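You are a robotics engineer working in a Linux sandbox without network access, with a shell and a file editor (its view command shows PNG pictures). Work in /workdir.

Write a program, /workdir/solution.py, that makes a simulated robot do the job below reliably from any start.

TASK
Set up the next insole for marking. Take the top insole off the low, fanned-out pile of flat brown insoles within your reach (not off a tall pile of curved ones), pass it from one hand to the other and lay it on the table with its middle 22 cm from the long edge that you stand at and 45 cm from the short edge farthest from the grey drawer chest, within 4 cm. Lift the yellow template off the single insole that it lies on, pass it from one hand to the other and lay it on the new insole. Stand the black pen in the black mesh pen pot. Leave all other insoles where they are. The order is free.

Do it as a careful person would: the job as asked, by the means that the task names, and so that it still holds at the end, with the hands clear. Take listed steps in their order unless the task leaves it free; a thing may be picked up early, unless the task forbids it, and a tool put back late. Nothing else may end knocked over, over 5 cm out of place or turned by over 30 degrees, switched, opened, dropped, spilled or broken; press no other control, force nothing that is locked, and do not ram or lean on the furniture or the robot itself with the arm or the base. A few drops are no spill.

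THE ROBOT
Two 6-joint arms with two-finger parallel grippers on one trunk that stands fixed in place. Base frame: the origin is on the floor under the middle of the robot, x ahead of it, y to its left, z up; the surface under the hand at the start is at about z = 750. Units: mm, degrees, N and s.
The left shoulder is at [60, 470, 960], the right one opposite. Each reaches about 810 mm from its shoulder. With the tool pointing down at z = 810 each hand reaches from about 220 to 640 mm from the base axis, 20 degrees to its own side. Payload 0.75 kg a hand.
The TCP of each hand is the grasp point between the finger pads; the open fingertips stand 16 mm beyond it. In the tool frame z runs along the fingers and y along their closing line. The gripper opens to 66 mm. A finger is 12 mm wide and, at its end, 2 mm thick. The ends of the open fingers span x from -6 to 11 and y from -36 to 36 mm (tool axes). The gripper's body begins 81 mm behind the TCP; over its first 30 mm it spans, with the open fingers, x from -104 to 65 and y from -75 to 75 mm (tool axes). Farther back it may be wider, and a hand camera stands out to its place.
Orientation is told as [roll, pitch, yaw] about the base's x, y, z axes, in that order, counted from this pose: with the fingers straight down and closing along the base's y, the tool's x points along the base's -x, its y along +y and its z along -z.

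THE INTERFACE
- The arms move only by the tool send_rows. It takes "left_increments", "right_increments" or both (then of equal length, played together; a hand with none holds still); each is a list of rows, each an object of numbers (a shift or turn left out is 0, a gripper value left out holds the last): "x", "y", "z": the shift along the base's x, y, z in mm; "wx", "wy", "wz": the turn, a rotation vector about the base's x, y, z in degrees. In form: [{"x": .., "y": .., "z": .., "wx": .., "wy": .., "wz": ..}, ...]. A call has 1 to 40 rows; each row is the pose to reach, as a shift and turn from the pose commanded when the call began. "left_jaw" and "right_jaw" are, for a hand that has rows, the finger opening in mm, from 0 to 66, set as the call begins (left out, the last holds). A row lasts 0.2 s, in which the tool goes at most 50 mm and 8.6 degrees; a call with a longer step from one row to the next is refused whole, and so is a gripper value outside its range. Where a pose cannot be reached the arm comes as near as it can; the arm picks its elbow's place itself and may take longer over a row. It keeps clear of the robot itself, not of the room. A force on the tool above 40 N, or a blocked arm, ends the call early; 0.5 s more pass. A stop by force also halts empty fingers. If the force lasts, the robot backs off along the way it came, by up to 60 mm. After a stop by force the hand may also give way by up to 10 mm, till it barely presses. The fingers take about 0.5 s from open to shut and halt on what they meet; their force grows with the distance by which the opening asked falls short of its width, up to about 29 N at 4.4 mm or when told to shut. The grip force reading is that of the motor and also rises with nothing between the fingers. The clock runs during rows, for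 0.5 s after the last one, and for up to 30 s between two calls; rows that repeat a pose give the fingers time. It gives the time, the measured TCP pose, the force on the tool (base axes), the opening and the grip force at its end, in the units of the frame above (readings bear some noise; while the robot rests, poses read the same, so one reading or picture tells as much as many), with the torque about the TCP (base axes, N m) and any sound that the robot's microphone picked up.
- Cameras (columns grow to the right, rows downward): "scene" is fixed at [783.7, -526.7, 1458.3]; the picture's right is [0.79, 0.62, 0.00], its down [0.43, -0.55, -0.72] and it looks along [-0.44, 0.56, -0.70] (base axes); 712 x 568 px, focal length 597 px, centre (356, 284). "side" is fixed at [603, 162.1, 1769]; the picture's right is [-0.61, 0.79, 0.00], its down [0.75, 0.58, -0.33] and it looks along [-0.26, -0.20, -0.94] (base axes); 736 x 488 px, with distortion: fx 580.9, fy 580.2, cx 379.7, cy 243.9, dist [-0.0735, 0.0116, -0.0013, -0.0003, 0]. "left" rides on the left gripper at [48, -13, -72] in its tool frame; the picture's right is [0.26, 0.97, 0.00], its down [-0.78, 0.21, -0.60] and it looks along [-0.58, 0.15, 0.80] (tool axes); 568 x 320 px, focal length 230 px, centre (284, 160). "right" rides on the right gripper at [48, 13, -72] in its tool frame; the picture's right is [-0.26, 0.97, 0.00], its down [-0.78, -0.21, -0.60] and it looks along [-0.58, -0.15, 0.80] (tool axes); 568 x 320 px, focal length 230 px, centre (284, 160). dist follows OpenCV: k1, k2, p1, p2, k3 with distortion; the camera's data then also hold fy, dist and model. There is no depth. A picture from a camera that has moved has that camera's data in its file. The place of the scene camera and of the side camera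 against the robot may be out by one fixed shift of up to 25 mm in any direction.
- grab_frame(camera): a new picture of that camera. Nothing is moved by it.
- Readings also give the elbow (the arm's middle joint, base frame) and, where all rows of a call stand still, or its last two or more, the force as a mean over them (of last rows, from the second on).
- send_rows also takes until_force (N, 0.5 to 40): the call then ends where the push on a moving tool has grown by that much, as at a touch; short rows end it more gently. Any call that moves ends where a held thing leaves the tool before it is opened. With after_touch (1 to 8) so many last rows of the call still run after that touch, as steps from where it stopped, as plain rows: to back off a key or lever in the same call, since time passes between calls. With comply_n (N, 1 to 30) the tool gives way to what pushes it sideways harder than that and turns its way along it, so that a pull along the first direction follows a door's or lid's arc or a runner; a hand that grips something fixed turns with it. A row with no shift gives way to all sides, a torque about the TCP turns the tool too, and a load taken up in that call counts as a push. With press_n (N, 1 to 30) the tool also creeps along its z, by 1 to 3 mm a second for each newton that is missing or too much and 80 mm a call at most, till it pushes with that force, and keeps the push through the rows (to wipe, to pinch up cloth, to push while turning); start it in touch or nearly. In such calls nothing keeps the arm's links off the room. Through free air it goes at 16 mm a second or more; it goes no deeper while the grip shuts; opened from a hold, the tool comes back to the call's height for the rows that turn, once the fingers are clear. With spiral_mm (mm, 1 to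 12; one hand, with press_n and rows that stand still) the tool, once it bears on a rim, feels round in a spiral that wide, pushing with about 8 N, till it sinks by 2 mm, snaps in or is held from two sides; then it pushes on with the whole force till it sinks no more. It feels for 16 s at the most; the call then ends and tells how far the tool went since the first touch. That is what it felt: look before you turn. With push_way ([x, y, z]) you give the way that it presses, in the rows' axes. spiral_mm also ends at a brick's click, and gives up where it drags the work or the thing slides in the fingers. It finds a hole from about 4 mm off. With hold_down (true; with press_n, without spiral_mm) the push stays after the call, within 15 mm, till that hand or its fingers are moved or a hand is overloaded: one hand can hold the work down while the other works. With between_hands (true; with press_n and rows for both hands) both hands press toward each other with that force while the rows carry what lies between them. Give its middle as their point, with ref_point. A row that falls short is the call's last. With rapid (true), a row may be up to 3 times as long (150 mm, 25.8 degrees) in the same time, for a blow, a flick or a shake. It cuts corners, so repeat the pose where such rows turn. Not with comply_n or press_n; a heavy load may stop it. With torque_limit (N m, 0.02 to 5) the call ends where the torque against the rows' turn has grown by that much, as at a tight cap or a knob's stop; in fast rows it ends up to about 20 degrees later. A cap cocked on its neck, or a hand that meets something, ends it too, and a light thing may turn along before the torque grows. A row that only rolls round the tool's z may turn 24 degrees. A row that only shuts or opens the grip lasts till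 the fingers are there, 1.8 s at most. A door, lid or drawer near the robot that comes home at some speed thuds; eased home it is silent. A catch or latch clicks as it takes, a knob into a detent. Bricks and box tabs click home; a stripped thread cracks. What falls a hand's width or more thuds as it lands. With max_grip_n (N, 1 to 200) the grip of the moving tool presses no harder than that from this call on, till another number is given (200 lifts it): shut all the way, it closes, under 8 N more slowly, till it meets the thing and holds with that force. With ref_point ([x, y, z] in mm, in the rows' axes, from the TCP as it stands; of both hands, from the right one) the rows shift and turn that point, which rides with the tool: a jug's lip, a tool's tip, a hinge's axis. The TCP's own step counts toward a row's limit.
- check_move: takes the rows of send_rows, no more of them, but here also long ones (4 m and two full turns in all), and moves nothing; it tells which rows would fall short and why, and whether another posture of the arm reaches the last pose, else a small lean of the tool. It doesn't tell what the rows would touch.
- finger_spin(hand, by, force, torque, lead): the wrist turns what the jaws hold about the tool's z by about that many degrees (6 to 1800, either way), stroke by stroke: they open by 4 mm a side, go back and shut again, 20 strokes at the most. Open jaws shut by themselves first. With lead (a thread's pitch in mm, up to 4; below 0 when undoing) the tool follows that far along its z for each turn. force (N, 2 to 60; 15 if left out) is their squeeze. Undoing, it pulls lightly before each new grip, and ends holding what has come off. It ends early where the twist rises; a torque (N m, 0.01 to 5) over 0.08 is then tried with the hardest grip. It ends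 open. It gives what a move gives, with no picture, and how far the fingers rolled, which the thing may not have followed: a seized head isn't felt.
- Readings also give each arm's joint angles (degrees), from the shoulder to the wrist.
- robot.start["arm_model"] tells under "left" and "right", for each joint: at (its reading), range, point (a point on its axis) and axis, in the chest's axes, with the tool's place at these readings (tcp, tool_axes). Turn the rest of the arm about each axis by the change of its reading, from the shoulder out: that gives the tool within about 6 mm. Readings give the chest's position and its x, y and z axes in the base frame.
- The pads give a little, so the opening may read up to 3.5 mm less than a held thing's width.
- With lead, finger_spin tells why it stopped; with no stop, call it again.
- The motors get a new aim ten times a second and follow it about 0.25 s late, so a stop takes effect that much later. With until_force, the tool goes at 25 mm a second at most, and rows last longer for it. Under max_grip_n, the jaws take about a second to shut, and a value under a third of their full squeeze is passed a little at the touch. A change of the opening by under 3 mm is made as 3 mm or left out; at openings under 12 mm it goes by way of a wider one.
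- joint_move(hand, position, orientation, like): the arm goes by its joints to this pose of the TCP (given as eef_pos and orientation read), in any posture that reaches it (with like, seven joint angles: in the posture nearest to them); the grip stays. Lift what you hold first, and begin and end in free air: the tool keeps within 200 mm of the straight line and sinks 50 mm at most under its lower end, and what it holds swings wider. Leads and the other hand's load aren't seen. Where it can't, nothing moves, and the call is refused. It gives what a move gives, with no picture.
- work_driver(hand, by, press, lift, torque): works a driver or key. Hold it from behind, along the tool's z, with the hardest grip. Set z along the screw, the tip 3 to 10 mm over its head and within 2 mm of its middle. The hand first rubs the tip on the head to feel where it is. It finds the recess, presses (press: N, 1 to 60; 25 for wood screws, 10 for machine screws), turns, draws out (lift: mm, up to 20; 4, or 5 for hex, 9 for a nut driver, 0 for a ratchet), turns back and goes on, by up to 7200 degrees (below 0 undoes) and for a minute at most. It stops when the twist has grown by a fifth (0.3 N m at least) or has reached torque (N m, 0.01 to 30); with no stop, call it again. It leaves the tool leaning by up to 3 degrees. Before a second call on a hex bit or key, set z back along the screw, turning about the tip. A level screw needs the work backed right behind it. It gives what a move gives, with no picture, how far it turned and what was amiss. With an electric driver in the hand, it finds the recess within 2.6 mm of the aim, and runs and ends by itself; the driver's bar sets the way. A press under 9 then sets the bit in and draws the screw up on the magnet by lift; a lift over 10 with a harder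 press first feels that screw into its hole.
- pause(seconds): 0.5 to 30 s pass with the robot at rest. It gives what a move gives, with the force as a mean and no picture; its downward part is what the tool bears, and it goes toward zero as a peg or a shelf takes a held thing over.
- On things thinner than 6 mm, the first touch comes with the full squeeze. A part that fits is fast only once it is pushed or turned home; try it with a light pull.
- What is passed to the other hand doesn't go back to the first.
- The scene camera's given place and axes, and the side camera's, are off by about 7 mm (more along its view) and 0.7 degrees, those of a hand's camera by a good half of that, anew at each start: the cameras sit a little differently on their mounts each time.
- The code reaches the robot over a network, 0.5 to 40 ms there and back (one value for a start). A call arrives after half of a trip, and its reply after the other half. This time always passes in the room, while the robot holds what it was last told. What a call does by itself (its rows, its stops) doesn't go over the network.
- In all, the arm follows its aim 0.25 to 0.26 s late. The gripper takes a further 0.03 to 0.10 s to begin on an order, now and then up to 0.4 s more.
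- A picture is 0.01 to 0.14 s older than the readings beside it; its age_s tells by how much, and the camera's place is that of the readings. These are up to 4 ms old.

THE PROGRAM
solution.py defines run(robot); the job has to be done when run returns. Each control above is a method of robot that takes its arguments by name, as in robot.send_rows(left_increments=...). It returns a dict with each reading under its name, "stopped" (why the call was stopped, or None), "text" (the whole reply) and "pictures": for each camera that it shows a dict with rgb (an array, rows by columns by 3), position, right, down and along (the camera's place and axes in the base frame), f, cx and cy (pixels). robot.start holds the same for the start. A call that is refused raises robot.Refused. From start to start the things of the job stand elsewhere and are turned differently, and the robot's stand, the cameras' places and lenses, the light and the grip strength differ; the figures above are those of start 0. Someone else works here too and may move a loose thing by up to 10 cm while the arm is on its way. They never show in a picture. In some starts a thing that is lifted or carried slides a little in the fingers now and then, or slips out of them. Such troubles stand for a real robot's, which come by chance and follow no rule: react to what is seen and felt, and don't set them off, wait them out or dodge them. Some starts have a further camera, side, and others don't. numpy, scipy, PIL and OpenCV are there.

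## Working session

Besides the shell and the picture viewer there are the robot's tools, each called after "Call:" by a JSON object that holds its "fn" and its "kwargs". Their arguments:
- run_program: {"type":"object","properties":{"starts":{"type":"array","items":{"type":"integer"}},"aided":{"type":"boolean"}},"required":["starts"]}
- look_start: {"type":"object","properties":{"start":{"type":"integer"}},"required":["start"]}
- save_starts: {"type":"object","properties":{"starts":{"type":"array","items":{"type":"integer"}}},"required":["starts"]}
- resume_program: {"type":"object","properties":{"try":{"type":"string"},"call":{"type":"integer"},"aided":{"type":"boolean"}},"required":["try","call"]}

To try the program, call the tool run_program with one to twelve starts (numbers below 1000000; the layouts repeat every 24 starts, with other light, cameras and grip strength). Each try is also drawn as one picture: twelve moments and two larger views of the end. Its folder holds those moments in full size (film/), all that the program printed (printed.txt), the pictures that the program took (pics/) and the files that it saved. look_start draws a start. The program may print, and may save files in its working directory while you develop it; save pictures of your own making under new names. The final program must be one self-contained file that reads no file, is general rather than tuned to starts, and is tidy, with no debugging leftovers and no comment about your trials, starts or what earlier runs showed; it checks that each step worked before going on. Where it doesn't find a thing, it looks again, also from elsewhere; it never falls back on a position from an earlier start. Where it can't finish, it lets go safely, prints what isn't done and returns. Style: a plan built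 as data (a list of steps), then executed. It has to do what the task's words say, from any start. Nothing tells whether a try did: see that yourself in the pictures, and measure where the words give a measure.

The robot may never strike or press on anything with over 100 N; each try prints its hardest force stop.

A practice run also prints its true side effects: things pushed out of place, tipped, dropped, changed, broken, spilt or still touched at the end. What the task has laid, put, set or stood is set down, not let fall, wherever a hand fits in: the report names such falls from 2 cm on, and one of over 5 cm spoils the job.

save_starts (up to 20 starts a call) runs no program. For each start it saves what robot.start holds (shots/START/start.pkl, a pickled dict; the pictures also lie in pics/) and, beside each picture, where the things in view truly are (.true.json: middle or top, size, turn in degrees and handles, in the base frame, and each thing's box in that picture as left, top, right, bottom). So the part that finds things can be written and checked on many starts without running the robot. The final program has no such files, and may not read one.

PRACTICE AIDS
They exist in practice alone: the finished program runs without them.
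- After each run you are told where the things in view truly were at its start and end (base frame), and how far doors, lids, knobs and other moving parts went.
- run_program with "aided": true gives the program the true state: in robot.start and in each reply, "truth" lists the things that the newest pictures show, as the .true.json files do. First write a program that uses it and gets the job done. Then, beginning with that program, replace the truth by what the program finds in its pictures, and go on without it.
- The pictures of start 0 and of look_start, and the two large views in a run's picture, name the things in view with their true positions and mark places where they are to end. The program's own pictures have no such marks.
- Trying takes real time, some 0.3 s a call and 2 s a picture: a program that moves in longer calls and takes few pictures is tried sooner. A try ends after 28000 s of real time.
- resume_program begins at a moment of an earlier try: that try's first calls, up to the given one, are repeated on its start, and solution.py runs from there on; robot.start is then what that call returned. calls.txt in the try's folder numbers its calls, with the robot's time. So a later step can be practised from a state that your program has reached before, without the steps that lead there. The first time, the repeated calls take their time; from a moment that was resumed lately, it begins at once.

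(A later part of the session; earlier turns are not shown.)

```bash
cd /workdir/dev; ls -la; cat build.sh; wc -l p*.py dbg.py; cat p1_geometry.py p2_picture.py
```

```text
total 179380
drwxr-xr-x 2 agent agent     4096 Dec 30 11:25 .
drwxr-xr-x 8 agent agent     4096 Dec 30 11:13 ..
-rw-r--r-- 1 agent agent     3996 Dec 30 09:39 ba.py
-rw-r--r-- 1 agent agent      660 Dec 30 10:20 ba2.py
-rw-r--r-- 1 agent agent     1177 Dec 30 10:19 ba3.py
-rwxr-xr-x 1 agent agent      200 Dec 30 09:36 build.sh
-rw-r--r-- 1 agent agent      572 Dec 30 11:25 c1.py
-rw-r--r-- 1 agent agent     3324 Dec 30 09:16 calib.py
-rw-r--r-- 1 agent agent     1995 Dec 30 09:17 calib2.py
-rw-r--r-- 1 agent agent 94139686 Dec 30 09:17 cams.pkl
-rw-r--r-- 1 agent agent 89242319 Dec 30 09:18 cams2.pkl
-rw-r--r-- 1 agent agent     1942 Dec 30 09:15 common.py
-rw-r--r-- 1 agent agent      362 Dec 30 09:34 conv.py
-rw-r--r-- 1 agent agent     4462 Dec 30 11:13 dbg.py
-rw-r--r-- 1 agent agent      954 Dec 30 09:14 e1.py
-rw-r--r-- 1 agent agent     1510 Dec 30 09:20 e2.py
-rw-r--r-- 1 agent agent     1372 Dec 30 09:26 e3.py
-rw-r--r-- 1 agent agent     3023 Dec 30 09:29 fingers.py
-rw-r--r-- 1 agent agent     1026 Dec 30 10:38 g1.py
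-rw-r--r-- 1 agent agent      381 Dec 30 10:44 g2.py
-rw-r--r-- 1 agent agent      579 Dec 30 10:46 g3.py
-rw-r--r-- 1 agent agent      922 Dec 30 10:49 g4.py
-rw-r--r-- 1 agent agent      867 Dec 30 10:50 g5.py
-rw-r--r-- 1 agent agent      113 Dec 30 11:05 k1.py
-rw-r--r-- 1 agent agent     1871 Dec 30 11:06 k2.py
-rw-r--r-- 1 agent agent      651 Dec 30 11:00 l1.py
-rwxr-xr-x 1 agent agent      206 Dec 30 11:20 lg.sh
-rw-r--r-- 1 agent agent      271 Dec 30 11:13 m1.py
-rw-r--r-- 1 agent agent      744 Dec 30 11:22 m2.py
-rw-r--r-- 1 agent agent      636 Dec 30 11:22 m3.py
-rw-r--r-- 1 agent agent     1547 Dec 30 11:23 m4.py
-rw-r--r-- 1 agent agent      958 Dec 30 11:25 mix.py
-rw-r--r-- 1 agent agent     1966 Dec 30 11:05 p1_geometry.py
-rw-r--r-- 1 agent agent     6192 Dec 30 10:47 p2_picture.py
-rw-r--r-- 1 agent agent     7112 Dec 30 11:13 p3_shape.py
-rw-r--r-- 1 agent agent     3230 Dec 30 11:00 p3b_models.py
-rw-r--r-- 1 agent agent     9860 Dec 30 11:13 p4_arm.py
-rw-r--r-- 1 agent agent    19734 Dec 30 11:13 p5_job.py
-rw-r--r-- 1 agent agent     1048 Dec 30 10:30 pen1.py
-rw-r--r-- 1 agent agent      599 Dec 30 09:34 rt.py
-rw-r--r-- 1 agent agent      902 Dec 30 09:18 shape1.py
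-rw-r--r-- 1 agent agent     2235 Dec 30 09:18 shape2.py
-rw-r--r-- 1 agent agent     5124 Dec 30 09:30 shapefit.py
-rw-r--r-- 1 agent agent     3405 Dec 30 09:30 shapes.pkl
-rw-r--r-- 1 agent agent      972 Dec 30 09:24 shelf.py
-rw-r--r-- 1 agent agent      980 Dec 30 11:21 show.py
-rw-r--r-- 1 agent agent      479 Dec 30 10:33 showv.py
-rw-r--r-- 1 agent agent      953 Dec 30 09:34 t1.py
-rw-r--r-- 1 agent agent      920 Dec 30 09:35 t2.py
-rw-r--r-- 1 agent agent      315 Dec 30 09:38 t3.py
-rw-r--r-- 1 agent agent      397 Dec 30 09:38 t4.py
-rw-r--r-- 1 agent agent      676 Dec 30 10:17 t5.py
-rw-r--r-- 1 agent agent      374 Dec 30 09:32 v1.py
-rw-r--r-- 1 agent agent      509 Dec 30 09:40 x0.py
-rw-r--r-- 1 agent agent     3071 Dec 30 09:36 x1.py
-rw-r--r-- 1 agent agent     2949 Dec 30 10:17 x2.py
-rw-r--r-- 1 agent agent      869 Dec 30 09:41 x3.py
-rw-r--r-- 1 agent agent     1282 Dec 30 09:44 x4.py
-rw-r--r-- 1 agent agent      521 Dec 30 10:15 x5.py
-rw-r--r-- 1 agent agent     2637 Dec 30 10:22 x6.py
-rw-r--r-- 1 agent agent     2079 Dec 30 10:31 x7.py
-rw-r--r-- 1 agent agent     2949 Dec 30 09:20 xlib.py
-rw-r--r-- 1 agent agent      607 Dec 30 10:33 z1.py
-rw-r--r-- 1 agent agent      888 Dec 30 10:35 z2.py
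#!/bin/bash
cd /workdir/dev
if [ "$1" = final ]; then cat p[0-9]*.py > ../solution.py; else cat p[0-9]*.py $1 dbg.py > ../solution.py; fi
python3 -m py_compile ../solution.py && rm -rf ../__pycache__
   81 p1_geometry.py
  137 p2_picture.py
  111 p3_shape.py
   54 p3b_models.py
  195 p4_arm.py
  425 p5_job.py
   22 pen1.py
   83 dbg.py
 1108 total
import copy
import itertools
from collections import namedtuple

import cv2
import numpy as np
from scipy import ndimage
from scipy.interpolate import CubicSpline
from scipy.spatial.transform import Rotation

# Lengths are in mm and angles in degrees. A pose is a 4 x 4 matrix, in the base frame unless said otherwise.


# ---------------------------------------------------------------- poses

def pose(shift=(0, 0, 0), turn=(0, 0, 0)):
    """The pose with this position and this rotation vector."""
    result = np.eye(4)
    result[:3, :3] = cv2.Rodrigues(np.radians(np.asarray(turn, float)))[0]
    result[:3, 3] = shift
    return result


def shifted(x=0.0, y=0.0, z=0.0):
    return pose((x, y, z))


def turned(x=0.0, y=0.0, z=0.0):
    return pose(turn=(x, y, z))


def inverse(frame):
    result = np.eye(4)
    result[:3, :3] = frame[:3, :3].T
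    result[:3, 3] = -frame[:3, :3].T @ frame[:3, 3]
    return result


def apply(frame, points):
    return np.asarray(points, float) @ frame[:3, :3].T + frame[:3, 3]


def turn_of(frame):
    return np.degrees(Rotation.from_matrix(frame[:3, :3]).as_rotvec())


def difference(start, end):
    """The shift and the turn, in base axes, that lead from one pose to another."""
    return np.r_[end[:3, 3] - start[:3, 3], turn_of(end @ inverse(start))]


def moved(frame, step):
    """The pose after a shift and a turn about its own origin, both in base axes."""
    result = pose(turn=step[3:]) @ frame
    result[:3, 3] = frame[:3, 3] + step[:3]
    return result


def heading(frame):
    return np.degrees(np.arctan2(frame[1, 0], frame[0, 0]))


def level(position, yaw):
    return pose(position, (0, 0, yaw))


def wrapped(angle):
    return (angle + 180.0) % 360.0 - 180.0


def length(vector):
    return np.linalg.norm(vector, axis=-1)


def unit(vector):
    return vector / (length(vector)[..., None] + 1e-12)


def ramp(value, zero, one):
    return np.clip((value - zero) / (one - zero), 0.0, 1.0)


# ---------------------------------------------------------------- pictures

def camera_pose(data):
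    frame = np.eye(4)
    axes = np.array([data["right"], data["down"], data["along"]], float).T
    frame[:3, :3] = Rotation.from_matrix(axes).as_matrix()
    frame[:3, 3] = data["position"]
    return frame


class Picture:
    """An undistorted picture and the pose of the camera that took it."""

    def __init__(self, data):
        self.focal = np.array([data["f"], data.get("fy", data["f"])], float)
        self.centre = np.array([data["cx"], data["cy"]], float)
        self.pose = camera_pose(data)
        rgb = np.ascontiguousarray(data["rgb"], np.uint8)
        if data.get("dist") is not None:
            matrix = np.array([[self.focal[0], 0, self.centre[0]], [0, self.focal[1], self.centre[1]], [0, 0, 1]])
            rgb = cv2.undistort(rgb, matrix, np.array(data["dist"], float))
        self.rgb = cv2.GaussianBlur(rgb.astype(np.float32), (0, 0), 0.6)
        self.usable = np.ones(rgb.shape[:2], np.uint8)

    @property
    def eye(self):
        return self.pose[:3, 3]

    def project(self, points):
        local = apply(inverse(self.pose), points)
        return local[..., :2] / np.maximum(local[..., 2:], 1.0) * self.focal + self.centre

    def rays(self, pixels):
        flat = (np.asarray(pixels, float) - self.centre) / self.focal
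        return unit(np.concatenate([flat, np.ones_like(flat[..., :1])], -1) @ self.pose[:3, :3].T)

    def on_plane(self, pixels, height):
        rays = self.rays(pixels)
        return self.eye + rays * ((height - self.eye[2]) / rays[..., 2:])

    def sample(self, pixels, layer=None):
        """The values at these pixels (an array of rows by columns by 2); zero outside the picture."""
        pixels = np.clip(pixels, -9999, 9999).astype(np.float32)
        return cv2.remap(self.rgb if layer is None else layer, pixels, None, cv2.INTER_LINEAR)

    def shows(self, pixels):
        return self.sample(pixels, np.pad(self.usable[1:-1, 1:-1], 1).astype(np.float32)) > 0.99


def hues(rgb):
    """The logarithms of red over green and of green over blue, which shade leaves alone."""
    logs = np.log(rgb + 4.0)
    return logs[..., 0] - logs[..., 1], logs[..., 1] - logs[..., 2]


def brown(rgb):
    red, green = hues(rgb)
    return (ramp(red + green, 0.20, 0.36) * ramp(green, 0.62, 0.50) * ramp(red - green, 0.30, 0.18)
            * ramp(rgb[..., 0], 30, 50))


def yellow(rgb):
    red, green = hues(rgb)
    return ramp(green, 0.42, 0.58) * ramp(red, 0.50, 0.38) * ramp(rgb[..., 0], 70, 105)


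def grey(rgb):
    red, green = hues(rgb)
    return ramp(np.abs(red + green - 0.05), 0.34, 0.24)


def tabletop(rgb):
    """The table and the flat things on it."""
    return np.maximum(ramp(rgb[..., 2], 45, 72), yellow(rgb) * ramp(rgb[..., 0], 140, 170))


def dark(rgb):
    """What is not as light as the bare table near it."""
    light = rgb.mean(-1) * grey(rgb)
    table = cv2.dilate(cv2.medianBlur(light.astype(np.uint8), 9), np.ones((17, 17)))
    return ramp(light / np.maximum(table, 70), 0.82, 0.60)


def find_edges(picture, pixels, normals, reach, colour):
    """Looks along each outward normal for the place where this colour ends.

    Gives the distances in pixels and, from 0 to 1, how clear each edge is."""
    spacing, side = 0.5, 5
    half = int(reach / spacing)
    steps = np.arange(-half - side, half + side + 1) * spacing
    path = pixels[:, None] + normals[:, None] * steps[:, None]
    rgb, shown = picture.sample(path), picture.shows(path)
    match = colour(rgb)
    inner, outer, middle = slice(0, -2 * side), slice(2 * side, None), slice(side, -side)
    change = rgb[:, outer] - rgb[:, inner]
    slope = np.maximum((np.gradient(rgb, axis=1)[:, middle] * unit(change)).sum(-1), 0)
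    clarity = match[:, inner] * (1 - match[:, outer]) * shown[:, inner] * shown[:, outer] * ramp(length(change), 8, 35)
    score = slope / (length(change) + 30) * clarity * np.exp(-0.5 * (steps[middle] / (reach + 1)) ** 2)
    rows, best = np.arange(len(pixels)), np.clip(score.argmax(1), 1, 2 * half - 1)
    before, peak, after = (slope[rows, best + k] for k in (-1, 0, 1))
    fraction = np.clip(0.5 * (before - after) / np.minimum(before - 2 * peak + after, -1e-6), -1, 1)
    return steps[middle][best] + fraction * spacing, clarity[rows, best] * (score[rows, best] > 0.03)


def find_ridges(picture, pixels, across, along, reach):
    """Looks for the middle of a light band; across and along are the pixels that one mm makes at each place.

    Gives the distances in mm and, from 0 to 1, how clear each band is."""
    spacing, side = 0.25, 12
    half = int(reach / spacing)
    steps = np.arange(-half - side, half + side + 1) * spacing
    path = pixels[:, None] + across[:, None] * steps[:, None]
    light = sum(np.log(picture.sample(path + along[:, None] * k).sum(-1) + 12) for k in (-3, -1, 1, 3)) / 4
    light = ndimage.gaussian_filter1d(light, 0.7 / spacing, axis=1)
    height = light[:, side:-side] - (light[:, :-2 * side] + light[:, 2 * side:]) / 2
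    rows = np.arange(len(pixels))
    best = (height * np.exp(-0.5 * (steps[side:-side] / (reach + 1)) ** 2)).argmax(1)
    inside = (best > 0) & (best < 2 * half) & picture.shows(path).all(1)
    return steps[side:-side][best], ramp(height[rows, best], 0.01, 0.08) * inside


def adjusted(picture, frame, guess, spread, points, normals, gaps, weights):
    """One least-squares step that moves a thing's points onto the edges found for them.

    spread tells how far (three shifts, three turns) the pose may be from the guess."""
    seen = picture.project(apply(frame, points))
    slopes = np.array([((picture.project(apply(moved(frame, step), points)) - seen) * normals).sum(1)
                       for step in 0.01 * np.eye(6)]).T / 0.01
    pull = np.asarray(spread, float) ** -2
    system = (slopes.T * weights) @ slopes + np.diag(pull)
    return moved(frame, np.linalg.solve(system, slopes.T @ (gaps * weights) + pull * difference(frame, guess)))


def trust(gaps, reach):
    """Weights that let far edges count little."""
    return 1 / (1 + (gaps / max(0.6, reach / 2.5)) ** 2) ** 2 / max(0.7, reach / 2) ** 2
```

```bash
cd /workdir/dev; cat p3_shape.py p3b_models.py
```

```text
# ---------------------------------------------------------------- flat things, found by their outline

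class Outline:
    """The rim of a thing in its own frame: its length along x, z up from the plane that it rests on.

    It has one or more parts, all of which must be seen. A part is a list of stretches, and a stretch is
    (rounding of the edge, half height of its wall, points counterclockwise)."""

    def __init__(self, colour, parts, grain, yaws=range(-180, 180, 6), band=None):
        self.colour, self.grain, self.yaws, self.band = colour, grain, yaws, band
        points, tangents, traits = [], [], []
        for part, stretches in enumerate(parts):
            for rounding, wall, corners in stretches:
                run = np.r_[0, np.cumsum(length(np.diff(corners, axis=0)))]
                curve = CubicSpline(run, corners, bc_type="periodic" if corners[0] == corners[-1] else "natural")
                at = np.linspace(2, run[-1] - 2, max(2, int(run[-1] / 4)))
                points.append(curve(at))
                tangents.append(unit(curve(at, 1)))
                traits += [(part, rounding, wall)] * len(at)
        self.points, self.tangents = np.vstack(points), np.vstack(tangents)
        self.part, self.rounding, self.wall = np.array(traits).T
        self.normals = unit(np.cross(self.tangents, (0, 0, 1)))

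    def scaled(self, factors):
        """The outline of the same thing, squashed or stretched along its axes."""
        other = copy.copy(self)
        other.points, other.tangents = self.points * factors, unit(self.tangents * factors)
        other.normals = unit(np.cross(other.tangents, (0, 0, 1)))
        return other

    def stencil(self, part, yaw):
        """A filter for maps of the table that answers where this part of the rim has the colour inside it."""
        half = int(length(self.points[:, :2]).max() / self.grain) + 4
        kernel = np.zeros((2 * half + 1,) * 2, np.float32)
        points, normals = self.points[self.part == part], self.normals[self.part == part]
        for offset, weight in ((-1.1, 1), (1.6, -1)):
            cells = apply(turned(z=yaw), points / self.grain + offset * normals)[:, :2].round().astype(int)
            np.add.at(kernel, tuple(cells.T + half), weight / len(points))
        return kernel

    def search(self, picture, middle, radius, count):
        """The likeliest poses of the thing, lying level within a radius of a point and at its height, with scores."""
        extent = radius + length(self.points[:, :2]).max() + 10
        axes = [np.arange(max(middle[0] - extent, 100), middle[0] + extent, self.grain),
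                np.arange(middle[1] - extent, middle[1] + extent, self.grain), [middle[2]]]
        ground = np.stack(np.meshgrid(*axes, indexing="ij"), -1)[:, :, 0]
        maps = {}
        for part in np.unique(self.part):
            pixels = picture.project(ground + (0, 0, self.points[self.part == part, 2].mean()))
            maps[part] = np.float32((self.colour(picture.sample(pixels)) - 0.5) * picture.shows(pixels))
        near, peaks, found = length(ground - middle) < radius, [], []
        for yaw in self.yaws:
            score = near * np.min([cv2.filter2D(layer, -1, self.stencil(part, yaw), borderType=cv2.BORDER_CONSTANT)
                                   for part, layer in maps.items()], 0)
            tops = (score > 0.12) & (score == cv2.dilate(score, np.ones((9, 9))))
            peaks += sorted(zip(score[tops], map(tuple, ground[tops]), [yaw] * tops.sum()))[-count:]
        for score, place, yaw in sorted(peaks, reverse=True):
            frame = level(place, yaw)
            if len(found) < count and all(length(difference(frame, other)) > 25 for other, _ in found):
                found.append((frame, score))
        return found

    def silhouette(self, picture, frame):
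        """The points of the rim that form its edge in the picture, their pixels, and the outward normals there."""
        eye = apply(inverse(frame), picture.eye)
        outward = unit(np.cross(self.tangents, eye - self.points))
        outward *= np.sign(eye[2] - self.points[:, 2:])
        rim = self.points + (outward - self.normals) * self.rounding[:, None]
        rim[:, 2] += self.wall * np.clip(8 * outward[:, 2], -1, 1)
        pixels = picture.project(apply(frame, rim))
        along = unit(picture.project(apply(frame, rim + self.tangents)) - pixels)
        normals = np.c_[along[:, 1], -along[:, 0]]
        side = ((picture.project(apply(frame, rim + outward)) - pixels) * normals).sum(1)
        return rim, pixels, normals * np.sign(side)[:, None]

    def measure(self, picture, frame, reach):
        """The rim's points, their normals in the picture, the gaps to the edges found, and how clear these are.

        Where the rim lies on something of its own colour, the light band along it stands in for its edge."""
        points, pixels, normals = self.silhouette(picture, frame)
        gaps, clarity = find_edges(picture, pixels, normals, reach, self.colour)
        if self.band is not None and reach <= 3:
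            band = self.points - self.normals * self.band[0] + (0, 0, self.band[1])
            middle, across, along = (picture.project(apply(frame, band + k)) for k in (0, self.normals, self.tangents))
            across, along = across - middle, along - middle
            offsets, light = find_ridges(picture, middle, across, along, reach)
            backed = self.colour(picture.sample(pixels[:, None] + 4 * normals[:, None]))[:, 0] > 0.5
            use = backed & (clarity < 0.3)
            points[use], clarity[use] = band[use], 0.6 * light[use]
            gaps[use] = (offsets * (across * normals).sum(1))[use]
        return points, normals, gaps, clarity

    def refined(self, picture, frame, guess, spread, reaches):
        """The pose that the edges lead to from a first one, and the share of the rim in view that bears it out."""
        for reach in reaches:
            points, normals, gaps, clarity = self.measure(picture, frame, reach)
            frame = adjusted(picture, frame, guess, spread, points, normals, gaps, clarity * trust(gaps, reach))
        points, _, gaps, clarity = self.measure(picture, frame, 2)
        shown = picture.shows(picture.project(apply(frame, points))[None])
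        return frame, (ramp(clarity, 0.05, 0.25) * ramp(np.abs(gaps), 1.8, 0.8)).sum() / max(shown.sum(), 0.4 * len(points))

    def fit(self, picture, guess, shift=6.0, turn=1.5):
        """The best pose near a guess that may be out by about this shift and turn, and how well it fits."""
        spread = np.r_[np.broadcast_to(shift, 3), np.broadcast_to(turn, 3)]
        fine = (4, 3, 3, 2, 2)
        rough, _ = self.refined(picture, guess, guess, spread, (30, 24, 18, 12, 8, 6))
        ray = unit(rough[:3, 3] - picture.eye)
        starts = [guess] + [shifted(*ray * k) @ rough for k in (0, -4, 4, -8, 8, -14, 14)]
        return max((self.refined(picture, start, guess, spread, fine) for start in starts),
                   key=lambda found: found[1] - 0.04 * length((found[0][:3, 3] - guess[:3, 3]) / spread[:3]))


INSOLE_RIM = [
    (127.0, 3.7), (122.4, 20.1), (109.2, 32.8), (90.5, 42.8), (66.5, 46.3), (41.4, 43.5), (21.6, 35.9), (3.8, 28.8),
    (-13.6, 25.2), (-31.0, 25.2), (-53.5, 27.9), (-76.0, 30.1), (-93.6, 29.5), (-111.0, 23.7), (-121.9, 12.2),
    (-125.2, -0.1), (-123.2, -10.9), (-114.4, -23.3), (-98.4, -31.0), (-78.5, -33.3), (-56.0, -32.9), (-31.0, -33.0),
    (-8.6, -34.7), (11.4, -38.9), (31.4, -43.6), (54.0, -45.8), (77.0, -43.4), (97.6, -36.1), (113.4, -24.6),
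    (122.7, -10.9), (127.0, 3.7)]


def arch(x):
    """The height of the middle of an insole's edge over the plane that it rests on."""
    return 3.0 + 5.0 * np.sin(np.pi * ramp(x, -127, 35)) ** 2


INSOLE = Outline(brown, [[(2.2, 0.67, [(x, y, arch(x)) for x, y in INSOLE_RIM])]], grain=4, band=(3.3, 2.7))
TEMPLATE = Outline(yellow, [[
    (0.8, 0, [(59.7, -37.1, 9.5), (73.5, -37.1, 9.0), (90.0, -32.3, 9.4), (102.5, -25.4, 9.5), (111.8, -14.3, 9.5),
              (114.8, 1.4, 9.4), (110.0, 17.0, 9.1), (100.3, 27.6, 8.9), (91.4, 33.2, 8.2)]),
    (0.8, 0, [(91.1, 33.2, 9.1), (90.5, 43.2, 8.7)]),
    (1.0, 2.8, [(89.9, 44.7, 4.3), (71.0, 49.6, 2.9), (47.7, 50.6, 4.0)]),
    (0.8, 0, [(47.2, 48.9, 8.1), (47.3, 40.2, 8.4)]),
    (0.8, 0, [(46.6, 40.3, 8.3), (29.5, 35.6, 8.2), (10.1, 27.7, 8.8), (-9.4, 21.7, 9.6), (-26.8, 20.0, 10.2),
              (-43.4, 20.5, 10.3)]),
    (0.8, 0, [(-44.0, 20.3, 11.4), (-44.5, 36.5, 11.0)]),
    (1.0, 2.8, [(-45.2, 37.6, 6.8), (-65.0, 37.2, 6.5)]),
    (0.8, 0, [(-65.1, 35.7, 10.3), (-64.9, 21.4, 10.8)]),
    (0.8, 0, [(-65.6, 21.5, 8.5), (-84.7, 21.7, 8.6), (-99.6, 20.2, 7.3), (-110.9, 12.2, 7.0), (-114.0, -1.2, 6.9),
              (-108.2, -13.4, 7.3), (-95.9, -18.8, 7.8), (-79.8, -18.9, 9.0)]),
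    (0.8, 0, [(-79.8, -19.9, 8.8), (-79.2, -34.4, 9.4)]),
    (1.0, 2.4, [(-77.9, -35.6, 4.7), (-51.4, -33.9, 4.4)]),
    (0.8, 0, [(-52.6, -32.0, 10.2), (-52.9, -17.7, 10.0)]),
    (0.8, 0, [(-51.2, -16.9, 10.4), (-28.8, -14.7, 10.4), (-8.6, -15.3, 9.5), (6.7, -18.8, 9.0), (16.4, -23.0, 9.0)]),
    (0.8, 0, [(15.9, -24.2, 7.7), (17.2, -33.6, 8.5)]),
    (1.0, 2.8, [(18.8, -36.8, 3.9), (39.4, -44.9, 3.6), (60.4, -49.6, 3.7)]),
    (0.8, 0, [(59.4, -47.0, 8.7), (58.7, -37.5, 8.5)])]], grain=4)


def pen_side(side):
    """One side of the pen's dark cap, label, grip and cone, with the ends of the first two."""
    flanks = [(4.9, -75, 4.9, -64, 4.9), (4.5, -56, 4.5, -27, 4.5), (5.2, 22, 5.2, 56, 5.2), (2.5, 56, 5.0, 72, 1.0)]
    ends = [(-75, 4.9), (-56, 4.5), (22, 5.2)] if side > 0 else [(-64, 4.9), (-27, 4.5)]
    return ([(rounding, 0, [(x1, side * y1, 5), (x0, side * y0, 5)][::side]) for rounding, x0, y0, x1, y1 in flanks]
            + [(0, 2, [(x, side * y, 5), (x, -side * y, 5)]) for x, y in ends])


def circle(radius, height):
    return [(radius * np.cos(k * np.pi / 8), radius * np.sin(k * np.pi / 8), height) for k in [*range(16), 0]]


PEN = Outline(dark, [pen_side(1), pen_side(-1)], grain=2.5, yaws=range(-180, 180, 4))
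POT = Outline(dark, [[(1.8, 1.3, circle(40.5, 95))], [(1.0, 1.0, circle(41, 2))]], grain=2, yaws=[0])
CORNER = Outline(tabletop, [[(0, 0, [(0, -50, 0), (0, -250, 0)])], [(0, 0, [(250, 0, 0), (50, 0, 0)])]],
                 grain=5, yaws=range(-30, 31, 3))
```

```bash
cd /workdir/dev; cat p4_arm.py
```

```text
# ---------------------------------------------------------------- the arms

DOWN = turned(y=180)
UPPER_ARM, FOREARM, HAND, ELBOW_SET = 305.9, 300.0, 199.7, 11.25
JOINT_LIMITS = np.array([(-175, -104, 2, -170, -105, -170), (175, 70, 178, 170, 124, 170)])
FRICTION = np.array([0.2, 0.92, 0.55, 0.2, 0.25, 0.12])
TIP = np.array([4.5, 0.0, 16.0])


class Linkage:
    """The kinematics of one arm."""

    def __init__(self, name):
        self.side = 1 if name == "left" else -1
        self.shoulder = np.array([60.0, 470.0 * self.side, 960.0])
        self.home = level(self.shoulder, -15 * self.side) @ shifted(270, 0, 40) @ DOWN

    def forward(self, angles):
        swing, lift, elbow, roll, bend, twist = angles
        return (pose(self.shoulder, (0, 0, -self.side * swing)) @ turned(y=lift + ELBOW_SET) @ shifted(z=UPPER_ARM)
                @ turned(y=elbow - ELBOW_SET) @ pose((0, 0, FOREARM), (0, 0, -self.side * roll)) @ turned(y=bend)
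                @ pose((0, 0, HAND), (0, 0, -self.side * twist)))

    def wrist(self, frame):
        return apply(frame, (0, 0, -HAND)) - self.shoulder

    def angles(self, frame):
        """The joint angles for a pose of the tool, with the elbow up and the wrist bent forward."""
        wrist = self.wrist(frame)
        span = np.clip(length(wrist), 50, UPPER_ARM + FOREARM - 0.01)
        azimuth, slope = np.degrees(np.arctan2([wrist[1], length(wrist[:2])], [wrist[0], wrist[2]]))
        upper, lower = (np.degrees(np.arccos((a * a + span * span - b * b) / (2 * a * span)))
                        for a, b in ((UPPER_ARM, FOREARM), (FOREARM, UPPER_ARM)))
        rest = inverse(turned(z=azimuth) @ turned(y=slope + lower)) @ frame
        roll, twist = np.degrees(np.arctan2([-self.side * rest[1, 2], -self.side * rest[2, 1]], [rest[0, 2], -rest[2, 0]]))
        return np.array([-self.side * azimuth, slope - upper - ELBOW_SET, upper + lower + ELBOW_SET,
                         roll, np.degrees(np.arccos(np.clip(rest[2, 2], -1, 1))), twist])

    def room(self, frame):
        """By how many mm or degrees this pose stays clear of the arm's limits; below 0 it is out of reach."""
        angles = self.angles(frame)
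        return min(598 - length(self.wrist(frame)), (angles - JOINT_LIMITS[0]).min(), (JOINT_LIMITS[1] - angles).min())

    def ease(self, frame):
        """The same for the range in which the arm moves well: not stretched, and with its wrist bent."""
        angles = self.angles(frame)
        return min(self.room(frame) - 8, 568 - length(self.wrist(frame)), 2 * (angles[4] - 20))


class Trouble(Exception):
    """A step did not come out as it should."""


def finger_lines(opening):
    """For each finger, the corners of its outline as the hand's camera sees it, in the tool frame."""
    corners = np.array([(14.15, 12.3, -8.5), (9.5, 0.3, 16.45), (-0.4, 0.0, 15.5), (-9.5, 2.5, -9.5)])
    return [(corners + (0, opening / 2, 0)) * (1, side, 1) for side in (1, -1)]


class Arm(Linkage):
    """One arm with its gripper and its camera."""

    def __init__(self, robot, name):
        super().__init__(name)
        self.robot, self.name = robot, name
        self.skew = np.zeros(6)
        self.pressing = False
        self.read(robot.start)
        self.aim = self.joints
        self.told_mount = inverse(self.told) @ camera_pose(robot.start["pictures"][name])
        self.mount = self.told_mount
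        self.calibrated = False

    @property
    def pose(self):
        """Where the tool is: as the motors tell it, turned by the error that has been seen."""
        return moved(self.told, self.skew)

    def trim(self, seen, true):
        """Corrects the tool's orientation by a thing seen whose true orientation is known; gives the thing's pose."""
        relative = inverse(self.pose) @ seen
        self.skew = difference(self.told, moved(self.pose, difference(seen, true) * (0, 0, 0, 1, 1, 1)))
        return self.pose @ relative

    def read(self, reply):
        roll, pitch, yaw = reply[f"{self.name}_orientation"]
        self.told = level(reply[f"{self.name}_eef_pos"], yaw) @ turned(y=pitch) @ turned(x=roll) @ DOWN
        self.joints = np.delete(np.array(reply[f"{self.name}_joint angles"], float), 2)
        self.opening = reply[f"{self.name}_opening"]

    def send(self, steps, jaw=None, **options):
        options[f"{self.name}_increments"] = [dict(zip(("x", "y", "z", "wx", "wy", "wz"), map(float, step)))
                                              for step in steps]
        if jaw is not None:
            options[f"{self.name}_jaw"] = float(jaw)
        reply = self.robot.send_rows(**options)
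        self.read(reply)
        return reply

    def move(self, target, pace=30.0, jaw=None, press=False):
        """Goes straight to a pose, pace mm a row. Each joint is led by as much as its friction holds it back."""
        start, target = self.told, moved(target, -self.skew)
        if self.room(target) < -4:
            raise Trouble(f"the {self.name} hand cannot reach that far")
        angles = self.angles(start)
        lead = np.clip(self.aim - angles, -FRICTION, FRICTION)
        aims, way = [self.aim if self.pressing else angles + lead], difference(start, target)
        count = int(np.ceil(max(length(way[:3]) / pace, length(way[3:]) / min(5.0, pace / 4), 1)))
        for share in np.arange(1, count + 1) / count:
            wanted = self.angles(moved(start, share * way))
            turning = np.abs(wanted - angles) > 0.04
            new_lead = np.where(turning, FRICTION * np.sign(wanted - angles), lead)
            if share * count < 1.5:
                aims.append(angles + new_lead)
            angles, lead = np.where(turning, wanted, angles), new_lead
            aims.append(angles + lead)
        self.play([self.forward(aim) for aim in aims], jaw)
        self.aim, self.pressing = aims[-1], press

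    def play(self, frames, jaw):
        """Sends the way from the first of these commanded poses through the others, and rests at its end."""
        path = frames[:1]
        for frame in frames[1:]:
            start, way = path[-1], difference(path[-1], frame)
            count = int(max(length(way[:3]) / 48, length(way[3:]) / 8)) + 1
            path += [moved(start, way * k / count) for k in range(1, count + 1)]
        path += path[-1:] * 2
        for first in range(0, len(path) - 1, 40):
            reply = self.send([difference(path[first], frame) for frame in path[first + 1:first + 41]], jaw)
            if reply["stopped"]:
                self.aim, self.pressing = self.joints, False
                raise Trouble(f"the {self.name} arm was stopped: {reply['stopped']}")

    def is_at(self, target, within):
        error = difference(self.pose, target)
        return length(error[:3]) < within and length(error[3:]) < 0.5 + 0.4 * within

    def settle(self, target, within=1.0, pace=30.0):
        """Goes to a pose and corrects until the readings agree with it."""
        for _ in range(4):
            if not self.is_at(target, within):
                self.move(target, pace)

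    def touch_down(self, depth):
        """Sinks in small steps till the tool is held up, and eases off; gives how far it sank."""
        heights = [self.told[2, 3]]
        while heights[0] - heights[-1] < depth and (len(heights) < 3 or heights[-3] - heights[-1] > 3):
            commanded = self.forward(self.aim)
            self.aim, self.pressing = self.angles(shifted(z=-4) @ commanded), True
            self.play([commanded, shifted(z=-4) @ commanded], None)
            heights.append(self.told[2, 3])
        self.ease_off()
        return heights[0] - heights[-1]

    def ease_off(self):
        if self.pressing:
            self.move(shifted(z=0.8) @ self.pose, 5)

    def set_jaw(self, opening):
        self.send([np.zeros(6)] * 8, opening)

    def look(self):
        """A picture from the hand's camera, with its true place on the hand and without the fingers."""
        picture = Picture(self.robot.grab_frame(camera=self.name)["pictures"][self.name])
        self.told = picture.pose @ inverse(self.told_mount)
        if not self.calibrated:
            self.calibrate(picture)
        picture.pose = self.pose @ self.mount
        for back, heel, toe, front in finger_lines(self.opening):
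            corners = [heel + 2.9 * (back - heel), heel, toe, toe + 3.4 * (front - toe)]
            hull = cv2.convexHull(picture.project(apply(self.pose, corners)).round().astype(np.int32))
            cv2.fillConvexPoly(picture.usable, hull, 0)
            cv2.polylines(picture.usable, [hull], True, 0, 5)
        return picture

    def calibrate(self, picture):
        """Finds how the camera sits on the hand from where the dark fingers show against the table."""
        points, tangents = [], []
        for side, corners in zip((-1, 1), finger_lines(self.opening)):
            for start, end, count in zip(corners, corners[1:], (10, 5, 10)):
                points += [start + (end - start) * share for share in np.linspace(0.15, 0.85, count)]
                tangents += [side * unit(end - start)] * count
        points, frame = np.array(points), self.told
        for reach in (25, 20, 14, 8, 4, 3, 2, 2):
            pixels = picture.project(apply(frame, points))
            along = unit(picture.project(apply(frame, points + tangents)) - pixels)
            normals = np.c_[along[:, 1], -along[:, 0]]
            gaps, clarity = find_edges(picture, pixels, normals, reach, lambda rgb: ramp(rgb.max(-1), 75, 45))
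            frame = adjusted(picture, frame, self.told, (4, 4, 4, 0.25, 0.25, 0.25), points, normals, gaps,
                             clarity * trust(gaps, 2 * reach))
        share = np.mean((clarity > 0.3) & (np.abs(gaps) < 1))
        if share > 0.6:
            self.mount, self.calibrated = inverse(frame) @ picture.pose, share > 0.85
```

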